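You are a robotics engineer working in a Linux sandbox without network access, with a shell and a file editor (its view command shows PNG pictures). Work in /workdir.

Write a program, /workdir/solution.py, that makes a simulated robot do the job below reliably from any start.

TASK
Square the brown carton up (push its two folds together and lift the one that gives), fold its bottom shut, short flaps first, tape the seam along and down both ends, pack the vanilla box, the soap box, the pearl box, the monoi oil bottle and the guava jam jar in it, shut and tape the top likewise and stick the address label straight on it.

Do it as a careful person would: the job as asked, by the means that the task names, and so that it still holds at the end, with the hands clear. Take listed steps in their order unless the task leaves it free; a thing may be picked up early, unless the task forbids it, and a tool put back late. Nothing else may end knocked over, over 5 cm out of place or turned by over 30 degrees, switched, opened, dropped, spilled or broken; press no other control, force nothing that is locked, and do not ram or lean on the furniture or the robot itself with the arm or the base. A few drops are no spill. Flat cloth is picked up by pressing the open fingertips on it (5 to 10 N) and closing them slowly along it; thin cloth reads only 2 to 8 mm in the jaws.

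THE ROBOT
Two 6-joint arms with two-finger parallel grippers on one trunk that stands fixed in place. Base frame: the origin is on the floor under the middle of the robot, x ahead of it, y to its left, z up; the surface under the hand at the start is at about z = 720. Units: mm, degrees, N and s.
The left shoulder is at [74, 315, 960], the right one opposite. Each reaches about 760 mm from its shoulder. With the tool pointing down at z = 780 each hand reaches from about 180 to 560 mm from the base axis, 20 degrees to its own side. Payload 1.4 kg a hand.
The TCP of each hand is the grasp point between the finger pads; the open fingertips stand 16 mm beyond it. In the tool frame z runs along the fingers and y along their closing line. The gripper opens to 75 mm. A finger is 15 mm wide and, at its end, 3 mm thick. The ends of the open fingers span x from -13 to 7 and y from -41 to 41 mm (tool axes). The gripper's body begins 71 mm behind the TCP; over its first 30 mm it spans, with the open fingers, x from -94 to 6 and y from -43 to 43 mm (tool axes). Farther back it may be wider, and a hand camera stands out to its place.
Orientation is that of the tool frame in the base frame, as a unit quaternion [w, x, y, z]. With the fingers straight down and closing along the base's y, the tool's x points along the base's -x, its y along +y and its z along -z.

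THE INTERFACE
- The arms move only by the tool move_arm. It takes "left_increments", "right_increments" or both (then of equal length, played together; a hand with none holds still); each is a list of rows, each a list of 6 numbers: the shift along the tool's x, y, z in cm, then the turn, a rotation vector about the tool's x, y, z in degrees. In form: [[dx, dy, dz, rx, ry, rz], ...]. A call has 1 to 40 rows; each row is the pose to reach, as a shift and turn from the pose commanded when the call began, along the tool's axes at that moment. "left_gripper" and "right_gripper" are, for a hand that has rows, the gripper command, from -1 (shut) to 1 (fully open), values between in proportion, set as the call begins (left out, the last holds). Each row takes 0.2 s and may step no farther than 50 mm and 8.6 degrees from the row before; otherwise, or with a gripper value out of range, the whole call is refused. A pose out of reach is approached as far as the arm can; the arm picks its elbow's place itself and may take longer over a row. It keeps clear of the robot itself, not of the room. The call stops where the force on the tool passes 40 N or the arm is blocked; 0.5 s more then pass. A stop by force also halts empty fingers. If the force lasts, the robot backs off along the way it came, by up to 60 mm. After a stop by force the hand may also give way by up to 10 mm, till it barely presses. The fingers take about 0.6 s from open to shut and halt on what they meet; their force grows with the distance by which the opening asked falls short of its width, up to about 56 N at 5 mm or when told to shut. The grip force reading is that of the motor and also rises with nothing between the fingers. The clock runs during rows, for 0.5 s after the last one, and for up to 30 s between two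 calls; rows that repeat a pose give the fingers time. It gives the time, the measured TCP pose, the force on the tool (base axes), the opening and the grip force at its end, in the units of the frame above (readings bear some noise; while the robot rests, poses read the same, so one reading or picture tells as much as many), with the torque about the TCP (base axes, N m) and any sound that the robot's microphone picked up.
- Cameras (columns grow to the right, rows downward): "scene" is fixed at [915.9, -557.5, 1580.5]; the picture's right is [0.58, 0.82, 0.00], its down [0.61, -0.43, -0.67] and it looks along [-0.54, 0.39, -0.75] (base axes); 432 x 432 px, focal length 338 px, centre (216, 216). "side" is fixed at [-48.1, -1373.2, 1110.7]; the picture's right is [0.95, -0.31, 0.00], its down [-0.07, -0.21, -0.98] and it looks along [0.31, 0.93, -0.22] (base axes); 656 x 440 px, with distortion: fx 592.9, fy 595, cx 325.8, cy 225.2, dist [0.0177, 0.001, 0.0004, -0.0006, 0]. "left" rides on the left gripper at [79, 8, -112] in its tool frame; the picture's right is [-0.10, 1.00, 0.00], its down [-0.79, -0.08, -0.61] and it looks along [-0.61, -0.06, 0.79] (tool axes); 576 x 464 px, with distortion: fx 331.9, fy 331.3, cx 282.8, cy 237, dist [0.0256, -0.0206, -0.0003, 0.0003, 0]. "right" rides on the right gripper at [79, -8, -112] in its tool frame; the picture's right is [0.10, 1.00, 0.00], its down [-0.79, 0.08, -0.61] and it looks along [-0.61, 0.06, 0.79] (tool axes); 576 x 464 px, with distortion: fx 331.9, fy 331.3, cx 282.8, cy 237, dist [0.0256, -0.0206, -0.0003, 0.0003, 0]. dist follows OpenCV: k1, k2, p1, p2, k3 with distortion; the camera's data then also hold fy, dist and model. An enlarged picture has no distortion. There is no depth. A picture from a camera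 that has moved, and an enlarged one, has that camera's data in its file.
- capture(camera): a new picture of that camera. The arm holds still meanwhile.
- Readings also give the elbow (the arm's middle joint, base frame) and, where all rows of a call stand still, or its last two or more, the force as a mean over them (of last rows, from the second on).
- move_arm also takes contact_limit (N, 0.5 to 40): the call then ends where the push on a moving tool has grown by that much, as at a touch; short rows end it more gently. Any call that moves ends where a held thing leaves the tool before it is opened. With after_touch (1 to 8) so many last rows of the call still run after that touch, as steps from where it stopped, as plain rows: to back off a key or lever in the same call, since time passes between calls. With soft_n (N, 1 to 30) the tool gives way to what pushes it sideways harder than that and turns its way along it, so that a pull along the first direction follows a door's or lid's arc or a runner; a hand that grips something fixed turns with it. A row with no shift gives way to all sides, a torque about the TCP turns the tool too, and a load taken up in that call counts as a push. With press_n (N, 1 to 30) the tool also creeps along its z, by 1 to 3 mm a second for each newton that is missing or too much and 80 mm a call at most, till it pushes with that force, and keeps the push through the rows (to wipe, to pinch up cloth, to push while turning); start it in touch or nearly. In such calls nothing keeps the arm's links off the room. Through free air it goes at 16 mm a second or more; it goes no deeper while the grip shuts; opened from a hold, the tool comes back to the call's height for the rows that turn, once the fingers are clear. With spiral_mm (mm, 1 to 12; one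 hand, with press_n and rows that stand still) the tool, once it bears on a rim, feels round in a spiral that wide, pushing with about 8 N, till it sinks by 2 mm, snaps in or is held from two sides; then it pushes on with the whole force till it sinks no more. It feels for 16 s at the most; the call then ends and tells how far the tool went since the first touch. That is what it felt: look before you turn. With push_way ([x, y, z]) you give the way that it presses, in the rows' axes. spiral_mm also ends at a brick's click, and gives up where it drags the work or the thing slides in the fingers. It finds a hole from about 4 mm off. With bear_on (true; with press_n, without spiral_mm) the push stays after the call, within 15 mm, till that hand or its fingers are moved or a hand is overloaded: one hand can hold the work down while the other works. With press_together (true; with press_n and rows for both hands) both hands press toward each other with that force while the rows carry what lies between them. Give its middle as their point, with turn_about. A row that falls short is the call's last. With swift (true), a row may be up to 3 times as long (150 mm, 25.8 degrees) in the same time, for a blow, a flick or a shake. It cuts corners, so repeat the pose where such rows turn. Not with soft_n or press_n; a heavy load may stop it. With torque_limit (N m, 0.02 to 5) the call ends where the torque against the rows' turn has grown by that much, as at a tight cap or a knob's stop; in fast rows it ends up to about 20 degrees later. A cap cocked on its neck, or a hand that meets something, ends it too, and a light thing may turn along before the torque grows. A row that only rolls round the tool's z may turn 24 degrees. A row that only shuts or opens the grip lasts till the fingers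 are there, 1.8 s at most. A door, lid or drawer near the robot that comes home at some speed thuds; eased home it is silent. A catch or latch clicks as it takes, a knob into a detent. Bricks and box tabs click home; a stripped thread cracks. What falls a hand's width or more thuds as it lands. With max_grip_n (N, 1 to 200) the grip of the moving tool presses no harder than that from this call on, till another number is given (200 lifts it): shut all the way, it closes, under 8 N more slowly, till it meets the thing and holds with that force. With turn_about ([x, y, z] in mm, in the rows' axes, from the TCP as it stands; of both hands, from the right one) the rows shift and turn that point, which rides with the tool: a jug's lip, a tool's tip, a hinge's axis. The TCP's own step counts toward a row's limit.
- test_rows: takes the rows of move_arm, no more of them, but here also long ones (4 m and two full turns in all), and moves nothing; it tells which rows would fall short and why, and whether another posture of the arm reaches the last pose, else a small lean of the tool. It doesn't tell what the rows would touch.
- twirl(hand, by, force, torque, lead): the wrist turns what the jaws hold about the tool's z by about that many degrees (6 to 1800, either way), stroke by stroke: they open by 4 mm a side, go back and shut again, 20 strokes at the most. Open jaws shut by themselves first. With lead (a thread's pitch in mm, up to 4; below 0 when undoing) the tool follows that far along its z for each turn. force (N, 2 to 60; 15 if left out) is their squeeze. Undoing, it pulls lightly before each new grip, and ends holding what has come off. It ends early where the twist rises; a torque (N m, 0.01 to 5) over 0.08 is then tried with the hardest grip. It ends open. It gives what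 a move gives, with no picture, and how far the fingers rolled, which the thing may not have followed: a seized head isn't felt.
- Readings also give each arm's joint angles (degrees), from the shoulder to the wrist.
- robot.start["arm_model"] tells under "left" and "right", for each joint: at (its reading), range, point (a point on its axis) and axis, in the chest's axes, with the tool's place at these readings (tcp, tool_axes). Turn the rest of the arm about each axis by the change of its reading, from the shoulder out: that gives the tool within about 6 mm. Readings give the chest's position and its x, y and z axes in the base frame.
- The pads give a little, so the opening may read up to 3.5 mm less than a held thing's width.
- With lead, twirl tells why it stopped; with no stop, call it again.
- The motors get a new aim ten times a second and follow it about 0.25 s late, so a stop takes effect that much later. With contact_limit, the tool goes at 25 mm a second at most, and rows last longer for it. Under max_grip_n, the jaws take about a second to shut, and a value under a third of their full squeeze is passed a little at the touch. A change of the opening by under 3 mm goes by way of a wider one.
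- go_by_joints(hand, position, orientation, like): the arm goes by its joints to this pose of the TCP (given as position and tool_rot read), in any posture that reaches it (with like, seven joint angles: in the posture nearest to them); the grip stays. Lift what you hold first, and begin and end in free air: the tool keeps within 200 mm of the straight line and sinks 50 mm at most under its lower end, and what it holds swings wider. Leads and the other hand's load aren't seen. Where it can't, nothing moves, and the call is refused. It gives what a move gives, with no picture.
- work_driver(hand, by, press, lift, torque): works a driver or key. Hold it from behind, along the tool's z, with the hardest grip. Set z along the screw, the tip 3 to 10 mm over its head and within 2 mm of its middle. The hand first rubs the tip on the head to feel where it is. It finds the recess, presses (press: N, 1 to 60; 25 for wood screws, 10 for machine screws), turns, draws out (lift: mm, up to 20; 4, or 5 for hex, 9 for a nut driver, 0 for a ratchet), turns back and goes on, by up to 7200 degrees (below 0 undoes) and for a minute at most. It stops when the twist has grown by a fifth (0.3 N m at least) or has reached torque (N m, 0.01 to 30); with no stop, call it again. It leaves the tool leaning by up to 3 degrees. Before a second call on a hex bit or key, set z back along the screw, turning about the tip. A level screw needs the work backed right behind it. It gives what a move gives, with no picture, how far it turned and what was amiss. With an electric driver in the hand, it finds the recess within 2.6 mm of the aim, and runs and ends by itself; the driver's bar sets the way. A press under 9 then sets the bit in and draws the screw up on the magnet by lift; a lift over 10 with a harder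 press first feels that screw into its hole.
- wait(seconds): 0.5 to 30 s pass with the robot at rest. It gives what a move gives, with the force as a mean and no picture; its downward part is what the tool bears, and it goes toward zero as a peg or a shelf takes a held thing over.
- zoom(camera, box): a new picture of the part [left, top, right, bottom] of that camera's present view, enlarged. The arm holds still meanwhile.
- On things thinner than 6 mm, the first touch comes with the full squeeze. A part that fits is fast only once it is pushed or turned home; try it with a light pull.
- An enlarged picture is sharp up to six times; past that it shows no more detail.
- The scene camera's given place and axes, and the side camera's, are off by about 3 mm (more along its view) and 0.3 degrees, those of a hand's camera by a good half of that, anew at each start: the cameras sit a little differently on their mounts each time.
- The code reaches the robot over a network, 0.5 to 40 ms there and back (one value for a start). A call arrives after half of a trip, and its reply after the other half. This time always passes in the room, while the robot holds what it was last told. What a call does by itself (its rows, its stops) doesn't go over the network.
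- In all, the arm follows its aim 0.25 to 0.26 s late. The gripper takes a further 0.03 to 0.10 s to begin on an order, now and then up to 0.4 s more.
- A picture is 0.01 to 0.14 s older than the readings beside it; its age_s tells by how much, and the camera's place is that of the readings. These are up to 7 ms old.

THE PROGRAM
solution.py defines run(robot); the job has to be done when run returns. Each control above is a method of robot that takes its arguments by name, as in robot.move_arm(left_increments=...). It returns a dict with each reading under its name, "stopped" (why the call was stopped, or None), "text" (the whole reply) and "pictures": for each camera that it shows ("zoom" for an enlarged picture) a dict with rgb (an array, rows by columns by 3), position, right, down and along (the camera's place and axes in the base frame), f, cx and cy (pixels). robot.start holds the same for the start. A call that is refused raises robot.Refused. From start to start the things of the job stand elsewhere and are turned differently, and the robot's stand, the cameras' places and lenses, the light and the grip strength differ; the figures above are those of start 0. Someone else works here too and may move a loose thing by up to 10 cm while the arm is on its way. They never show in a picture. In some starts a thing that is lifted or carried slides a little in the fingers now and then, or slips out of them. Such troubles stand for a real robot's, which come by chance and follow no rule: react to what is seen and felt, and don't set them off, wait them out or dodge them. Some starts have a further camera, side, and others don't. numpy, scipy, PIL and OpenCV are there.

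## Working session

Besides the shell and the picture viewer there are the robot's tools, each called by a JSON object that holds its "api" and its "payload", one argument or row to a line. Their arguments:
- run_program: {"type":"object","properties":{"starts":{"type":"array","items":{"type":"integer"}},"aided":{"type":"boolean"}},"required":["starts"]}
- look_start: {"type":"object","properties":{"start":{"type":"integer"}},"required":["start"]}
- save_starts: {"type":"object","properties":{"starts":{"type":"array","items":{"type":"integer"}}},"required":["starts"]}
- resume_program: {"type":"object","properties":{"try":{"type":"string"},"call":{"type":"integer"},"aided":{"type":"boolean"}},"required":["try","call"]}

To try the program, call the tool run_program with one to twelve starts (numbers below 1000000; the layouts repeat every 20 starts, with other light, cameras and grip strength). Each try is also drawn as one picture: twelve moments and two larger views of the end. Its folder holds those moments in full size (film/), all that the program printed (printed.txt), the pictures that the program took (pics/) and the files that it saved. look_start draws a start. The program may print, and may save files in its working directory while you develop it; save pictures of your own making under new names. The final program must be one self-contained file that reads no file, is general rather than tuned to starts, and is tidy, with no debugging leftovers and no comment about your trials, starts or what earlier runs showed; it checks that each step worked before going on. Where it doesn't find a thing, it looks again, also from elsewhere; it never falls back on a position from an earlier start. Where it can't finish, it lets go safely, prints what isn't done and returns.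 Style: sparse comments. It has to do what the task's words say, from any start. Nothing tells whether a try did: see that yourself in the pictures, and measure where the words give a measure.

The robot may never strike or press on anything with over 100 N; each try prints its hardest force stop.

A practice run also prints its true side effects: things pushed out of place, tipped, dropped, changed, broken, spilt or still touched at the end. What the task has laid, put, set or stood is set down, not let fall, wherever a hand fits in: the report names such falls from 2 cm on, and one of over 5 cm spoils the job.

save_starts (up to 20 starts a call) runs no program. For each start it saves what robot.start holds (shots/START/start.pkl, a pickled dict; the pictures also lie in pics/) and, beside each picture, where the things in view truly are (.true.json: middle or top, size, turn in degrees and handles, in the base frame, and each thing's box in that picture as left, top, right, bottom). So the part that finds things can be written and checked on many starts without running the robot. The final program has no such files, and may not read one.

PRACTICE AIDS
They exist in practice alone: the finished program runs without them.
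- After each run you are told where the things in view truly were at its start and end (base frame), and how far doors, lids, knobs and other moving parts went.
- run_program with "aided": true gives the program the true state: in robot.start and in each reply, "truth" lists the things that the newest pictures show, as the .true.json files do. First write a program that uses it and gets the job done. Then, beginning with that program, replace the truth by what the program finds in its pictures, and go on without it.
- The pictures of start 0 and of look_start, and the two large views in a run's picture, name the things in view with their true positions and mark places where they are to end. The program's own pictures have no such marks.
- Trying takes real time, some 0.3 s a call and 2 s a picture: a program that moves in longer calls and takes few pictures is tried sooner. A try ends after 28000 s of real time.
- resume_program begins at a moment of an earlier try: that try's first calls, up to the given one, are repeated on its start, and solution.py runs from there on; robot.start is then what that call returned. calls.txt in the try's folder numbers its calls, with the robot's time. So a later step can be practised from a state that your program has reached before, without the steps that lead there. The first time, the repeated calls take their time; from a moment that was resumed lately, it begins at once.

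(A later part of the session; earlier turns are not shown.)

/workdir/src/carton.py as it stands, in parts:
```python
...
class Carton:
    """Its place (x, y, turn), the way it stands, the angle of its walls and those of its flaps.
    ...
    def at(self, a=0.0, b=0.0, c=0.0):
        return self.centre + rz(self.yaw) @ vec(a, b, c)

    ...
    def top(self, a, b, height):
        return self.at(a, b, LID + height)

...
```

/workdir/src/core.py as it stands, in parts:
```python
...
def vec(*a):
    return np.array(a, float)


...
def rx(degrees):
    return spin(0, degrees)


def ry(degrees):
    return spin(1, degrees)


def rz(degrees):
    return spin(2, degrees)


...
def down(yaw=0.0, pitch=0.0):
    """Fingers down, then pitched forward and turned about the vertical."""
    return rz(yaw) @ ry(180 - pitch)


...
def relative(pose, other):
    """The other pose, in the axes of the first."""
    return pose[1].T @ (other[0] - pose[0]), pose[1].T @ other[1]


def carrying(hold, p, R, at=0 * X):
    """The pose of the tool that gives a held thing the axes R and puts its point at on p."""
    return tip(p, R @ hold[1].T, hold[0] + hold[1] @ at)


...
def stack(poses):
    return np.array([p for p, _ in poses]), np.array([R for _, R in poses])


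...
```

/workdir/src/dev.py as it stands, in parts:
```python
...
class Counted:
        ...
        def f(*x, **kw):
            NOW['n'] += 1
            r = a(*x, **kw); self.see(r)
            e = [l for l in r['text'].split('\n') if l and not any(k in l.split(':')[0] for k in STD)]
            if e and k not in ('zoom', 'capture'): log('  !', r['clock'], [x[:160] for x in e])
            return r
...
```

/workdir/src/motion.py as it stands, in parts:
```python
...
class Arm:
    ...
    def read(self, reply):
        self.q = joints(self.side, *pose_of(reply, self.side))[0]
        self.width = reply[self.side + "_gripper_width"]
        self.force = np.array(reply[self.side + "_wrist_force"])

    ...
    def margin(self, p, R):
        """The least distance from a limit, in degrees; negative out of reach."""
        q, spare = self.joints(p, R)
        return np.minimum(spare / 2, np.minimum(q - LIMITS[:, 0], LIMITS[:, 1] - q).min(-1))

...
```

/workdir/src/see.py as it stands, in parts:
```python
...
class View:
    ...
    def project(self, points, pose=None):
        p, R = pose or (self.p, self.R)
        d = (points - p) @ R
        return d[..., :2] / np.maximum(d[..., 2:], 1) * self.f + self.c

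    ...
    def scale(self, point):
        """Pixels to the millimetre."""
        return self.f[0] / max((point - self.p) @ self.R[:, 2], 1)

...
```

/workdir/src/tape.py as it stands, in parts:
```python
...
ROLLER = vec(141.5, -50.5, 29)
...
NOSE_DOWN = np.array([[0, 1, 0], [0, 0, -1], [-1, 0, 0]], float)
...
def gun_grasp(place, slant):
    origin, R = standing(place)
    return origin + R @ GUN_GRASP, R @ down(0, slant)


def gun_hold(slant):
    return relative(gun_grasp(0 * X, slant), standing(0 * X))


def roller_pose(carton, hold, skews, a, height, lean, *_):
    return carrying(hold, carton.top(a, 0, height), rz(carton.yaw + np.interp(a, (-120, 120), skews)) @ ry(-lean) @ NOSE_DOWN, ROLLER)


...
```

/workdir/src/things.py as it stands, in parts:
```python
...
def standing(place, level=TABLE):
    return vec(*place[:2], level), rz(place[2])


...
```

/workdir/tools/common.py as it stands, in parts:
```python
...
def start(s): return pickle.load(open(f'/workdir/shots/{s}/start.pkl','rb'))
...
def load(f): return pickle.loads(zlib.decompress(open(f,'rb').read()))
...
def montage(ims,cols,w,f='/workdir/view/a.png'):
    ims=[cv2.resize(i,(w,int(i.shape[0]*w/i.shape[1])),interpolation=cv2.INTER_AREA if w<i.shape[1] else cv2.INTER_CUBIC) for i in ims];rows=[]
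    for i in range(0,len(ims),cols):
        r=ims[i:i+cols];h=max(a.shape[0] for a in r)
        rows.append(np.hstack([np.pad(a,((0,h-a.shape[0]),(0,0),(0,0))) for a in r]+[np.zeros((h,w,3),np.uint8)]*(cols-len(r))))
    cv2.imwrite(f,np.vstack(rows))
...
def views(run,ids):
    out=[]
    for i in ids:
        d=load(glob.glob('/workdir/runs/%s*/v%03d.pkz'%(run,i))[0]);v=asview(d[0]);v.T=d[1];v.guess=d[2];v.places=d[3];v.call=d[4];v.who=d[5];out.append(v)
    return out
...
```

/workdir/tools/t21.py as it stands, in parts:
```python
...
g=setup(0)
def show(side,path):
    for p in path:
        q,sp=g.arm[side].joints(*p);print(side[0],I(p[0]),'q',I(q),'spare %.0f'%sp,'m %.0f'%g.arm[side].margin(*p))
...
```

View /workdir/view/a.png

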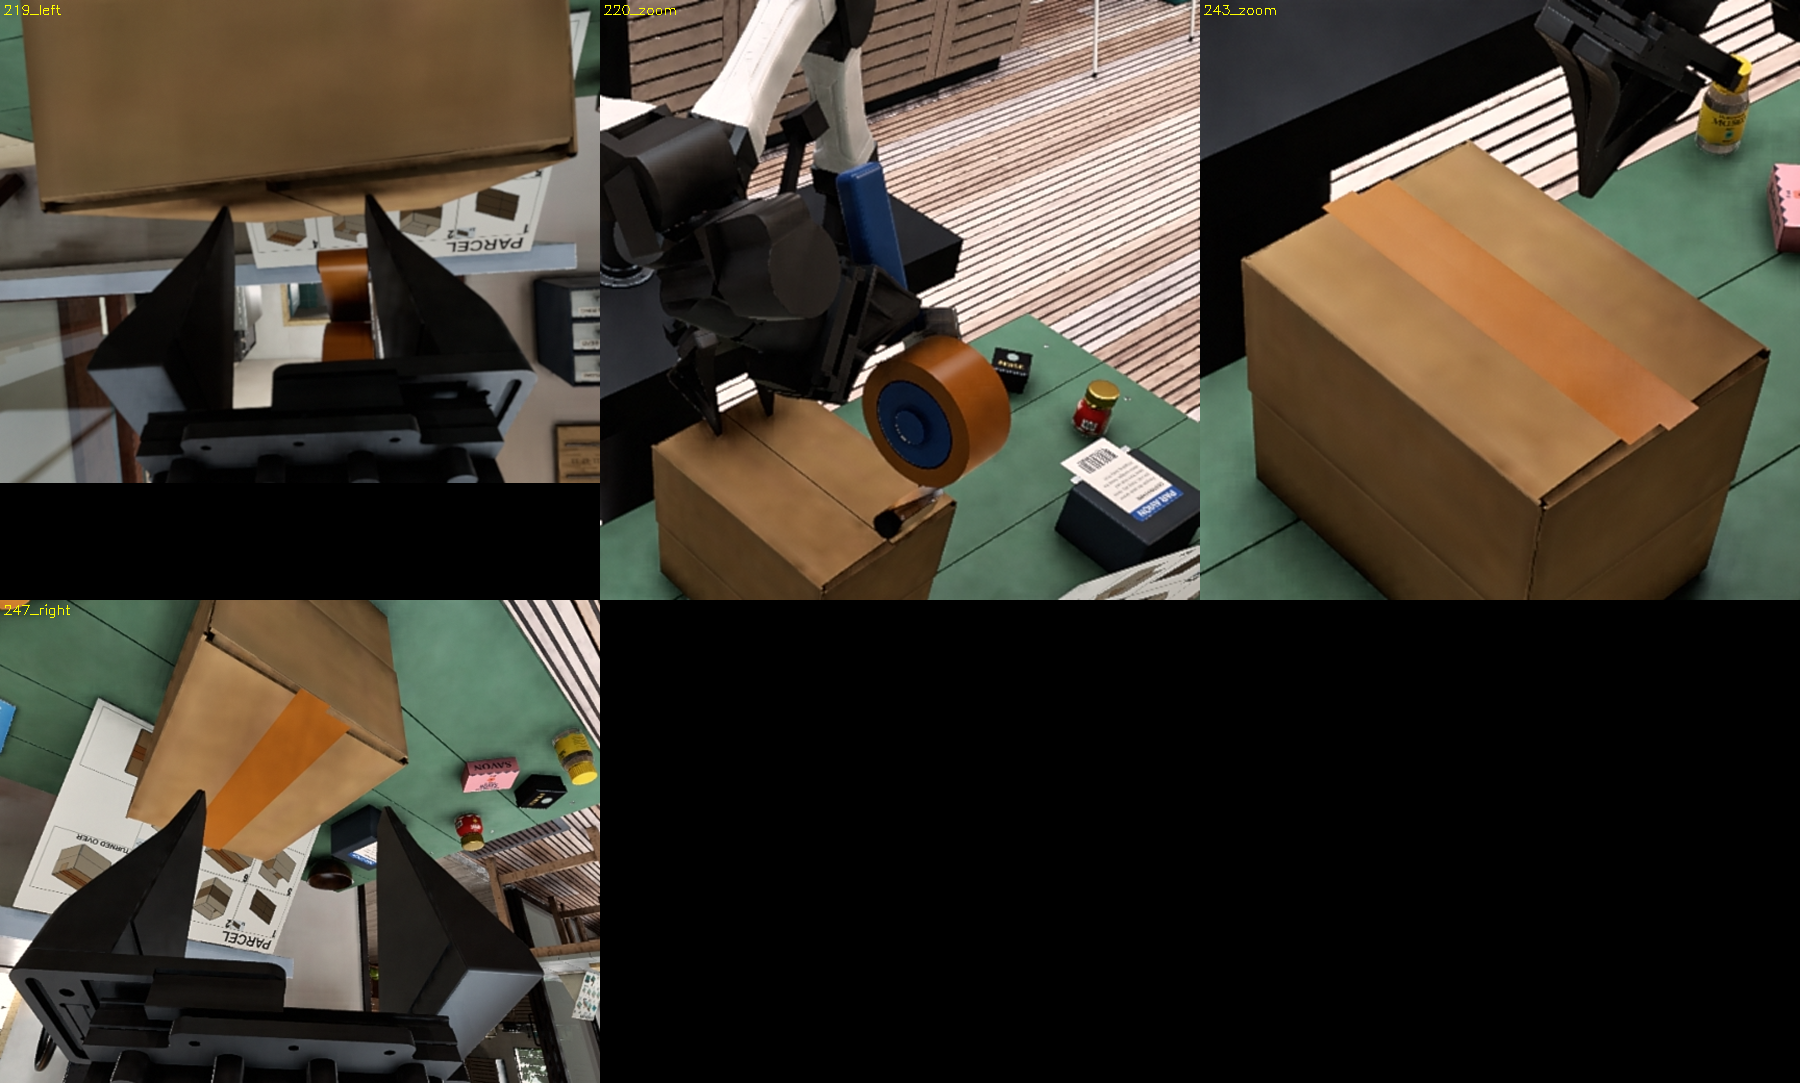

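```bash
cd /workdir; for r in 029 030 031 032 033 034 035; do f=$(ls -d runs/$r*|tail -1); echo "== $r"; grep -h -B1 -A1 "heard" $f/log.txt | cut -c1-190 | head -14; done 2>/dev/null | head -90; tail -32 runs/030*/solution.py
```

```text
== 029
   truth wall2 rbf=90.0 bbf=90.3 fbf=90.3 rw=87.7 bw=92.3 lbf=90.0 rtf=0.0 [([392.0, 92.0, 861.0], -163.0, 90)]
  ! 253.4 ['heard: rip']
-134 5 35 (6, -3) m32,24 g56 t253 roller [539.4  41.  911.5] e [ -7.9 -10.7 -12. ] F [ 4.6  0.7 -6.3] m24 gun-mine [array([ 3.8,  3. , -2.3])]
== 030
== 031
== 032
   T  t258 w=88  C388,88,866 y-163 t90
  ! 259.3 ['heard: rip']
-138 -10 27 (8, 2) m30,9 g69 at -106,-4,-12 psi21 F -2,0,-1
--
   truth edge rbf=90.0 rw=87.8 fbf=88.3 bbf=90.3 bw=92.2 rtf=0.0 lbf=90.1 [([390.0, 89.0, 864.0], -163.0, 90)]
  ! 265.6 ['heard: snap, rip']
-108 14 34 (2, -9) m30,24 g79 at -97,-1,11 psi32 F -2,1,12
   T  t266 w=88 fbf=90 C393,90,861 y-163 t90
  ! 267.2 ['heard: rip']
-80 14 34 (2, -9) m30,24 g52 at -73,-2,11 psi32 F 1,1,9
   T  t267 w=88  C393,90,861 y-163 t90
  ! 268.8 ['heard: rip']
-45 14 30 (2, -9) m30,23 g36 at -42,-2,11 psi29 F -4,-0,11
--
== 033
MARK wall call 149
  ! 294.7 ['heard: rip']
160 -50 48 (0, 0) m59,15 g237 at 122,-2,9 psi59 F -2,2,6
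== 034
   T  t290 w=88  C392,91,861 y-163 t90
  ! 292.0 ['heard: rip']
138 -8 45 (-3, 0) m58,17 g215 at 137,5,-16 psi44 F 3,-0,-0
== 035
   T  t298 w=88  C392,91,861 y-162 t90
  ! 300.6 ['heard: rip']
137 -12 50 (-6, 0) m59,20 g225 at 136,5,-18 psi49 F 6,-1,0
--
   T  t302 w=88  C392,91,861 y-162 t90
  ! 303.4 ['heard: rip']
137 -52 52 (-6, 0) m59,12 g234 at 136,1,-50 psi52 F 4,0,2
--
   truth wall fbf=89.7 lbf=89.9 bbf=90.1 rbf=89.9 lw=87.8 bw=92.2 rw=87.8 [([392.0, 91.0, 861.0], -162.0, 90)]
  ! 305.1 ['heard: snap']
137 -52 44 (-6, 0) m59,20 g212 at 136,1,-55 psi44 F 7,-1,-1
    goal={s:[lflap(s,K,yaw,th,**k)[0] for th in ths] for s in sides}
    g.move(**goal,speed=80,hold=1);brief(g,'%s th%d %s'%(tag,ths[-1],chk(g)));tr(g)
def chk(g):
    return 'm%d,%d g%d'%(*[a.margin(*a.aim) for a in g.arm.values()],gap(*[arm_balls(s,*a.aim) for s,a in g.arm.items()]))
def centre():
    t=TRUTH['brown carton'];return vec(*t['centre'])+87*rot(Z,t['yaw']+90)@X,t['yaw']+180
def other(s): return 'left' if s=='right' else 'right'
def straddle(K,yaw,a,h): return tip(K+rot(Z,yaw)@vec(a,0,57.5+h),down(yaw,35),(5,0,16))
def lfold(g,K,yaw,s,ths,down_n):
    o=other(s)
    for th in ths:
        goal,nn=lflap(s,K,yaw,th,r=np.interp(th,[50,90],[72,62]))
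        g.arm[s].push=(-6*nn,T);g.arm[o].push=(6*nn*vec(1,1,0)-Z*down_n,T)
        g.move(**{s:goal,o:g.arm[o].aim},speed=80,hold=1);brief(g,'%s th%d %s'%(s,th,chk(g)));tr(g)
def run(robot):
    g,_=resume(robot,'028_start0','gun')
    K,yaw=centre();t=rot(Z,yaw+180)@X;top=K+57.5*Z
    def roll(a,z,psi,f=(0,0),sp=50,pic=None):
        g.right.push=(t*f[0]+Z*f[1],ingun(ROLLER))
        g.move(right=gunpose(top+t*a+Z*z,gunR(yaw+180,psi)),speed=sp,hold=2);gt(g,'%d %d %d %s %s'%(a,z,psi,f,chk(g)));tr(g)
        if pic: snap(g,pic,top+t*-70,110);snap(g,pic,top+t*-70+20*Z,70,'side')
    roll(-150,75,35)
    g.left.push=None
    g.move(left=straddle(K,yaw,-60,45));g.move(left=straddle(K,yaw,-98,45));g.settle('left')
    g.left.push=(vec(0,0,-12),T)
    g.move(left=straddle(K,yaw,-98,0),speed=40,hold=2);brief(g,'held '+chk(g));tr(g)
    mark(g,'gun')
    roll(-105,30,30);g.settle('right');roll(-105,14,30);roll(-105,14,30,(0,-10),pic='on')
    roll(-80,14,30,(2,-10),pic='r1')
    roll(-40,14,30,(2,-10),pic='r2')
    mark(g,'laid')
    roll(-20,40,30,pic='lift')
```

```bash
cd /workdir; cat > /tmp/a.py <<'E'
exec(open('tools/common.py').read())
V=views('052',[52]);v=V[0]
im=cv2.imread(sorted(glob.glob('runs/052*/pics/220_zoom.png'))[0]);print(im.shape)
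a=cv2.resize(im[200:400,150:320],None,fx=4,fy=4,interpolation=cv2.INTER_CUBIC)
b=cv2.imread(sorted(glob.glob('runs/052*/pics/*_right.png'))[-2])
montage([a,b],2,760)
E
python3 /tmp/a.py
```

```text
(432, 432, 3)
```

View /workdir/view/a.png

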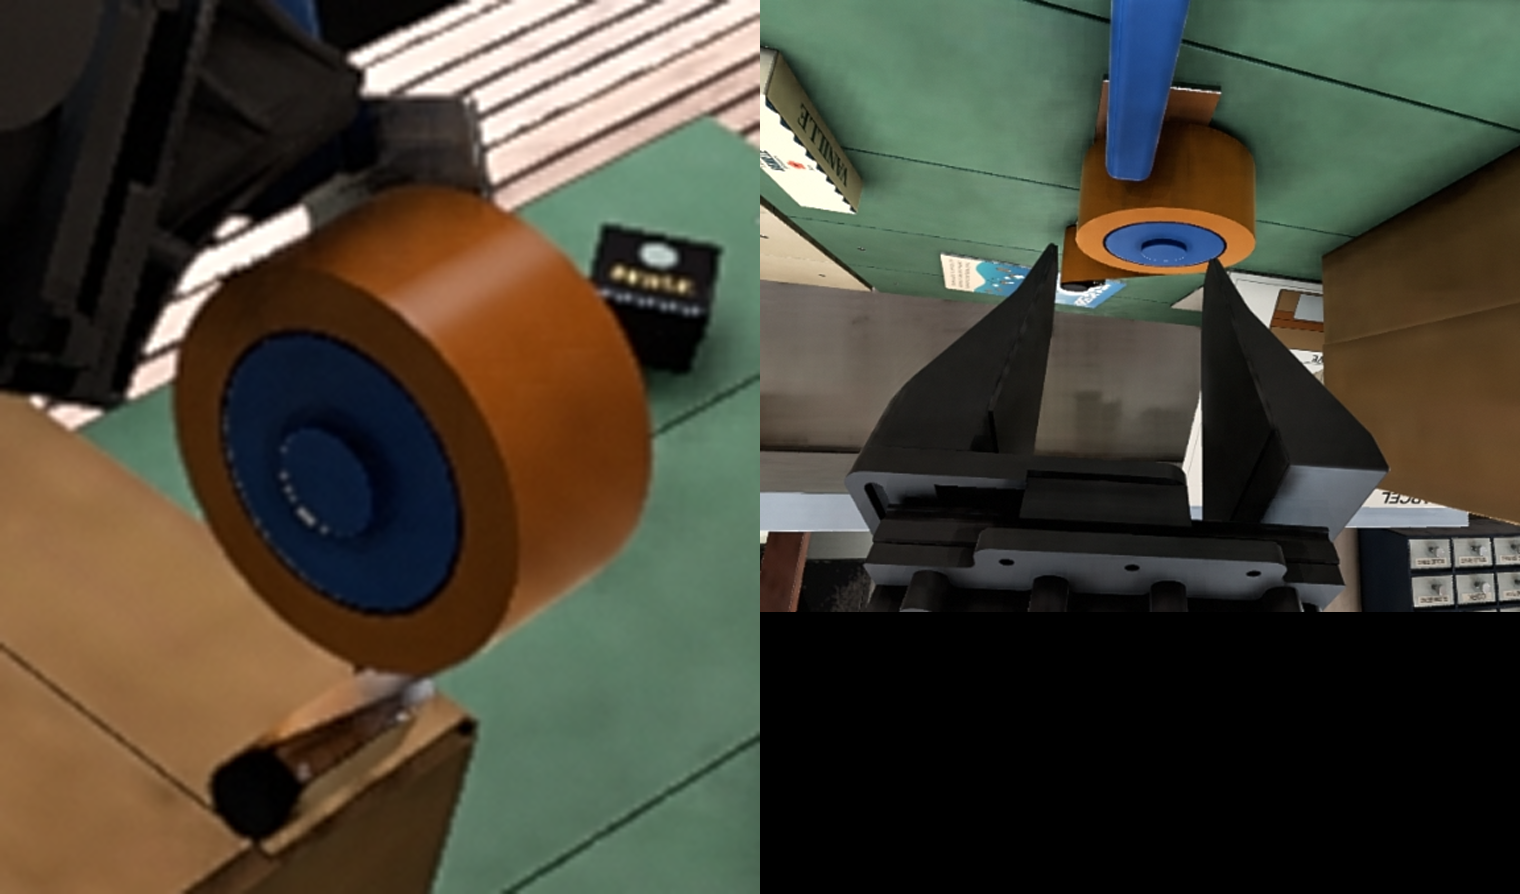

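```bash
cd /workdir; cat > /tmp/a.py <<'E'
exec(open('tools/common.py').read())
ids=sorted(int(f[-7:-4]) for f in glob.glob('runs/044*/v*.pkz'))
V=views('044',ids);P=vec(424,-371,10);out=[]
for v in V:
    uv=v.project(vec(524,-385,730))
    if (uv>60).all() and (uv<v.size-60).all() and v.scale(vec(524,-385,730))>0.55 and v.at(v.clear,vec(524,-385,730)[None])[0]:
        xs,ys=np.meshgrid(np.arange(-50,180,.4),np.arange(80,-90,-.4));pts=np.dstack([xs,ys,0*xs+2])@rz(10).T+vec(424,-371,720)
        im=cv2.remap(v.rgb[:,:,::-1].copy(),np.float32(v.project(pts)),None,cv2.INTER_CUBIC)
        for x in range(-40,180,20): cv2.line(im,(int((x+50)/.4),0),(int((x+50)/.4),12),(255,255,255),1);cv2.putText(im,str(x),(int((x+50)/.4)-8,24),0,.4,(255,255,255))
        for y in range(-80,80,20): cv2.line(im,(0,int((80-y)/.4)),(12,int((80-y)/.4)),(255,255,255),1);cv2.putText(im,str(y),(14,int((80-y)/.4)+4),0,.4,(255,255,255))
        cv2.circle(im,(int((141.5+50)/.4),int((80+50.5)/.4)),30,(0,255,255),1)
        cv2.putText(im,v.name+str(np.round(rz(-10)@(v.p-vec(424,-371,720)))),(60,60),0,.5,(0,255,255));out.append(im)
print(len(out));montage(out[:6],3,575)
E
python3 /tmp/a.py
```

```text
2
```

View /workdir/view/a.png

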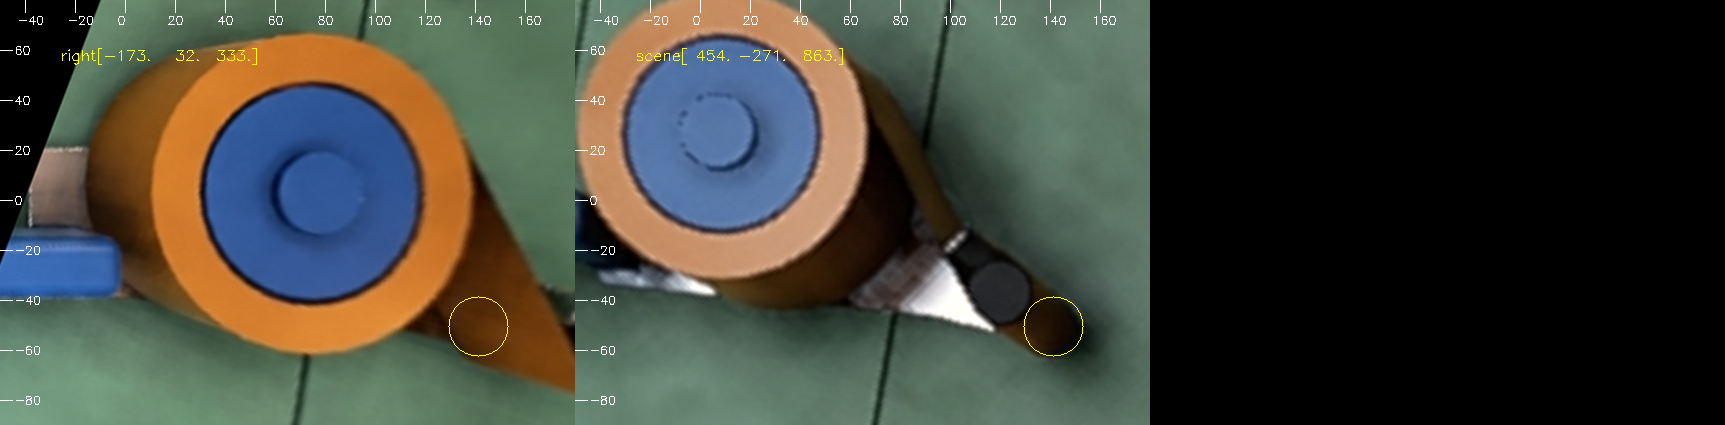

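```bash
cd /workdir; cat > /tmp/a.py <<'E'
exec(open('tools/t21.py').read())
rows=((148,-46,12),(135,-46,12),(140,-10,24),(-116,12,34),(-146,14,42),(-145,-10,48),(-135,-50,52),(-141,-50,30),(-165,-40,32))
def m(c,hold,sk):
    P=stack([roller_pose(c,hold,sk,*r) for r in rows]);return g.right.margin(*P)
for st in('legs','upright'):
  print(st)
  for x in (340,370,400,430,460,490,520):
    line=[]
    for y in (40,-20,-80,-140,-200):
        best=max((m(Carton((x,y,yaw),st,90),gun_hold(s),sk).min(),yaw,s,sk) for yaw in(-5,5,15,25,35,45) for s in(30,40,50) for sk in((0,0),(5,-5)))
        line.append('%3d y%2d s%d k%d'%(best[0],best[1],best[2],best[3][0]))
    print(x,' | '.join(line))
c=Carton((430,-91,5),'legs',90);show('right',[roller_pose(c,gun_hold(40),(0,0),*r) for r in rows])
E
OMP_NUM_THREADS=1 python3 /tmp/a.py
```

```text
legs
340   1 y25 s30 k5 |   4 y15 s30 k5 | -15 y 5 s30 k5 | -35 y35 s50 k5 | -37 y35 s50 k0
370   0 y15 s30 k5 |   8 y15 s30 k5 |  -1 y15 s30 k0 | -18 y-5 s30 k5 | -35 y25 s50 k0
400  -5 y15 s30 k5 |   0 y15 s30 k5 |   7 y 5 s30 k5 |  -3 y-5 s30 k5 | -28 y-5 s30 k5
430  -9 y 5 s30 k5 |   0 y 5 s30 k5 |   5 y 5 s30 k5 |   7 y-5 s30 k5 |   0 y-5 s50 k5
460 -12 y 5 s30 k5 |  -8 y 5 s30 k5 |  -2 y-5 s30 k5 |   7 y-5 s30 k5 |  -1 y-5 s30 k5
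490 -15 y-5 s30 k5 |  -9 y-5 s30 k5 |  -1 y-5 s30 k5 |  -6 y-5 s30 k5 | -14 y-5 s30 k5
520 -19 y-5 s30 k5 | -15 y-5 s30 k5 | -15 y-5 s30 k5 | -19 y-5 s30 k5 | -27 y-5 s30 k5
upright
340  -4 y25 s50 k5 |   7 y25 s30 k5 |   0 y15 s30 k5 | -15 y35 s50 k5 | -17 y15 s30 k5
370  -1 y25 s30 k5 |   7 y25 s30 k5 |   7 y15 s30 k5 |  -7 y 5 s30 k0 | -15 y25 s50 k0
400  -2 y15 s50 k5 |  -3 y15 s50 k5 |  11 y15 s30 k5 |   6 y 5 s30 k5 |  -3 y-5 s30 k0
430  -5 y15 s30 k5 |  -1 y15 s30 k5 |   0 y15 s30 k5 |  10 y 5 s30 k5 |   7 y-5 s30 k5
460  -5 y 5 s30 k5 |  -2 y 5 s30 k5 |  -3 y 5 s30 k5 |   1 y 5 s30 k5 |   8 y-5 s30 k5
490 -13 y 5 s30 k5 |  -9 y 5 s30 k5 |  -2 y-5 s50 k5 |  -3 y-5 s50 k5 |   0 y-5 s30 k5
520 -13 y-5 s30 k5 |  -7 y-5 s30 k5 |  -2 y-5 s30 k5 |  -6 y-5 s30 k5 | -14 y-5 s30 k5
r 570,-74,1065 q 8,62,14,89,41,94 spare -20 m -10
r 557,-75,1065 q 8,62,14,89,41,94 spare -8 m -4
r 523,-78,1095 q 8,35,58,60,41,94 spare 36 m 18
r 236,-103,1106 q 14,-38,129,46,46,101 spare 240 m 17
r 183,-108,1096 q 21,-57,139,45,52,105 spare 280 m 13
r 167,-109,1060 q 25,-68,151,38,56,106 spare 328 m 12
r 167,-109,1012 q 26,-77,164,31,58,105 spare 383 m 11
r 224,-104,1049 q 15,-41,142,40,46,102 spare 291 m 16
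r 193,-107,1057 q 18,-51,144,44,48,105 spare 297 m 13
```

```bash
cd /workdir; cat > /tmp/a.py <<'E'
exec(open('tools/t21.py').read())
far=((147,-46,13),(140,-10,24));near=((-146,14,42),(-145,-10,48),(-135,-50,50),(-141,-50,30),(-160,-40,32));top=((116,12,32),(-110,12,34))
def pose(c,hold,skew,phi,a,h,lean): return carrying(hold,c.top(a,0,h),rz(c.yaw+skew)@rx(phi)@ry(-lean)@NOSE_DOWN,ROLLER)
def m(c,hold,rows,sks,phis): return max((g.right.margin(*stack([pose(c,hold,sk,ph,*r) for r in rows])).min(),sk,ph) for sk in sks for ph in phis)
def hold(s,x): 
    o,R=standing(0*X);return relative((o+vec(x,-17,24),down(0,s)),standing(0*X))
for st in('legs',):
 for name,slants,phis in(('s20',(20,),(0,)),('s30 phi8',(30,),(0,8,-8)),('s20 phi8',(20,),(0,8,-8)),('s10 phi8',(10,),(0,8,-8))):
  print(st,name)
  for x in (370,400,430,460,490):
    line=[]
    for y in (-20,-80,-140,-200):
        res=[]
        for yaw in (-15,-5,5,15,25):
          for s in slants:
            c=Carton((x,y,yaw),st,90);h=hold(s,-46-(30-s)*1.1)
            f=m(c,h,far,(0,5,-5),phis);n=m(c,h,near,(0,5,-5),phis);t=m(c,h,top,(0,),(0,))
            res.append((min(f[0],n[0],t[0]),yaw,f,n))
        b=max(res);line.append('%3d y%3d f%2d,%2d,%2d n%2d,%2d,%2d'%(b[0],b[1],*b[2],*b[3]))
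    print(x,' | '.join(line))
E
OMP_NUM_THREADS=1 python3 /tmp/a.py; python3 - <<'E'
import pickle
d=pickle.load(open('/workdir/shots/0/start.pkl','rb'));print([j['range'] for j in d['arm_model']['right']['joints']] if isinstance(d['arm_model']['right'],dict) else d['arm_model']['right'])
E
```

```text
legs s20
370   7 y 15 f 7, 0, 0 n 8, 5, 0 |   7 y 15 f18,-5, 0 n 7,-5, 0 |  -9 y -5 f18, 0, 0 n-9, 5, 0 |   0 y-15 f18, 0, 0 n 0, 5, 0
400   7 y 15 f 7,-5, 0 n13, 5, 0 |   7 y  5 f14, 0, 0 n 7, 5, 0 |   6 y -5 f18, 0, 0 n 6, 5, 0 |  -3 y-15 f18, 0, 0 n-3, 5, 0
430  -3 y  5 f 4, 0, 0 n-1, 5, 0 |   8 y  5 f 8,-5, 0 n10, 5, 0 |   6 y -5 f16, 0, 0 n 6, 5, 0 |   9 y -5 f17,-5, 0 n10,-5, 0
460  -2 y  5 f-2,-5, 0 n 2, 5, 0 |   0 y  5 f 0,-5, 0 n14, 5, 0 |   6 y -5 f 6,-5, 0 n 8, 5, 0 |   5 y-15 f14, 0, 0 n 5, 5, 0
490 -12 y  5 f-12,-5, 0 n 5, 5, 0 |  -4 y -5 f-3, 0, 0 n-2, 5, 0 |   2 y -5 f 2,-5, 0 n12, 5, 0 |   3 y-15 f 3,-5, 0 n 7, 5, 0
legs s30 phi8
370  12 y 15 f12,-5, 0 n13, 5,-8 |  17 y 15 f19,-5, 8 n17, 0,-8 |   8 y  5 f25,-5, 0 n 9, 0,-8 | -25 y-15 f23, 0, 0 n-25, 5,-8
400   9 y 15 f 9,-5, 8 n17, 5,-8 |  11 y  5 f15, 0, 8 n11, 5,-8 |  16 y  5 f19,-5, 8 n18, 0,-8 |   8 y -5 f25,-5, 0 n13, 0,-8
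430   0 y  5 f 6, 0, 8 n 1, 5,-8 |   9 y  5 f 9,-5, 8 n15, 5,-8 |   9 y -5 f17, 0, 8 n 9, 5,-8 |  17 y -5 f18,-5, 8 n17, 0,-8
460   0 y  5 f 0,-5, 8 n 5, 5,-8 |   2 y  5 f 2,-5, 8 n18, 5,-8 |  10 y -5 f10,-5, 0 n13, 5,-8 |   8 y-15 f16, 0, 8 n 8, 5, 0
490  -8 y  5 f-8,-5, 8 n 9, 5,-8 |   0 y -5 f 1,-5, 0 n 1, 5,-8 |   5 y -5 f 5,-5, 8 n16, 5,-8 |   8 y-15 f 9,-5, 0 n10, 5,-8
legs s20 phi8
370  10 y 15 f10, 0, 8 n12, 5,-8 |   8 y 15 f18,-5, 0 n18, 0,-8 |  -1 y -5 f22, 5,-8 n-1, 5,-8 |   0 y-15 f23, 5,-8 n 0, 5, 0
400   7 y 15 f 7,-5, 0 n16, 5,-8 |  11 y  5 f14, 0, 0 n11, 5,-8 |   6 y -5 f18, 0, 0 n 6, 5, 0 |   0 y-15 f20, 5,-8 n 0, 5,-8
430   1 y 15 f 1,-5, 8 n21, 5,-8 |   8 y  5 f 8,-5, 0 n14, 5,-8 |  10 y -5 f16, 0, 0 n11, 5,-8 |   9 y -5 f17,-5, 0 n18, 0,-8
460  -1 y  5 f-1, 0, 8 n 4, 5,-8 |   0 y  5 f 0,-5, 8 n18, 5,-8 |   7 y -5 f 7,-5,-8 n13, 5,-8 |   6 y -5 f 6,-5, 8 n18, 0,-8
490 -11 y  5 f-11,-5, 8 n 8, 5,-8 |  -4 y -5 f-3, 0, 0 n 0, 5,-8 |   2 y -5 f 2,-5, 0 n17, 5,-8 |   6 y-15 f 8, 0, 8 n10, 5,-8
legs s10 phi8
370   4 y 15 f 8, 0, 0 n11, 5,-8 |  -1 y  5 f13, 0,-8 n 3, 5,-8 |  -2 y -5 f15, 5,-8 n-2, 5,-8 |   4 y-15 f17, 0,-8 n 4, 5, 0
400   5 y 15 f 5,-5,-8 n17, 5,-8 |   3 y  5 f13, 0,-8 n 9, 5,-8 |   0 y -5 f14, 0,-8 n 4, 5,-8 |   0 y-15 f15, 5,-8 n 0, 5,-8
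430   0 y 15 f 0,-5, 0 n16, 0,-8 |   4 y  5 f 4, 0, 0 n14, 5,-8 |   1 y -5 f14, 0,-8 n 9, 5,-8 |  -1 y-15 f13, 0,-8 n 3, 5,-8
460  -9 y  5 f-5, 0, 0 n 0, 5,-8 |  -2 y  5 f-2,-5,-8 n17, 5,-8 |   2 y -5 f 8, 0, 0 n12, 5,-8 |  -1 y -5 f 8,-5, 0 n13,-5,-8
490 -15 y  5 f-15, 0, 0 n 4, 5,-8 |  -5 y  5 f-5,-5, 0 n15, 5,-8 |   0 y -5 f 0,-5,-8 n16, 5,-8 |  -2 y-15 f 6, 0, 0 n 7, 5,-8Traceback (most recent call last):
  File "<stdin>", line 2, in <module>
KeyError: 'joints'
```

```bash
cd /workdir; grep -h "out of reach" runs/0[45]*/log.txt | cut -c1-220 | sort | uniq -c | head; python3 - <<'E'
import pickle
d=pickle.load(open('/workdir/shots/0/start.pkl','rb'));print({k:(v if k in('tcp',) else [x for x in v] if isinstance(v,list) else v) for k,v in d['arm_model']['right'].items()})
E
cat > /tmp/a.py <<'E'
exec(open('tools/t21.py').read())
show('right',[gun_grasp(vec(424,-371,10),s) for s in(40,30)])
E
python3 /tmp/a.py
```

```text
      1   ! 385.2 ["right hand out of reach, approached as far as the arm can: row 1 (row 1: the arm can't take that pose from this posture; short by 0.0 mm and 3.0 degrees)"]
      1   ! 389.3 ['left hand out of reach, approached as far as the arm can: row 2 (row 2: the arm would meet the other arm; short by 4.0 mm and 0.0 degrees)']
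      1   ! 390.1 ['left hand out of reach, approached as far as the arm can: row 1 (row 1: the arm would meet the other arm; short by 4.0 mm and 0.0 degrees)']
      1   ! 507.3 ["right hand out of reach, approached as far as the arm can: row 1 (row 1: the arm can't take that pose from this posture; short by 0.0 mm and 4.0 degrees)"]
{'at': [44.25, 16.92, 0.0, 86.78, 75.51, 90.65, 44.01], 'range': [[-148.0, 173.0], [-88.0, 118.0], [0.0, 0.0], [2.0, 175.0], [-88.0, 88.0], [2.0, 178.0], [-118.0, 118.0]], 'point': [[60.0, -300.0, -40.9], [74.3, -286.0, 0.0], [74.3, -286.0, 0.0], [129.3, -232.4, 252.6], [310.0, -56.4, 252.9], [339.0, -28.1, 179.4], [311.4, -55.7, 143.6]], 'axis': [[0.0, 0.0, 1.0], [-0.6978, 0.7163, 0.0], [0.0, 0.0, 0.0], [-0.6978, 0.7163, 0.0], [-0.6978, 0.7163, 0.0], [-0.7162, -0.6977, -0.0139], [0.018, 0.0015, -0.9998]], 'slides': [False, False, False, False, False, False, False], 'tcp': [269.8, -55.6, 11.8], 'tool_axes': [[-0.9998, -0.0042, -0.018], [-0.0042, 1.0, 0.0015], [0.018, 0.0015, -0.9998]]}
r 380,-396,744 q -24,27,146,-28,69,-27 spare 307 m 29
r 380,-396,744 q -21,27,138,-11,75,-27 spare 273 m 37
```

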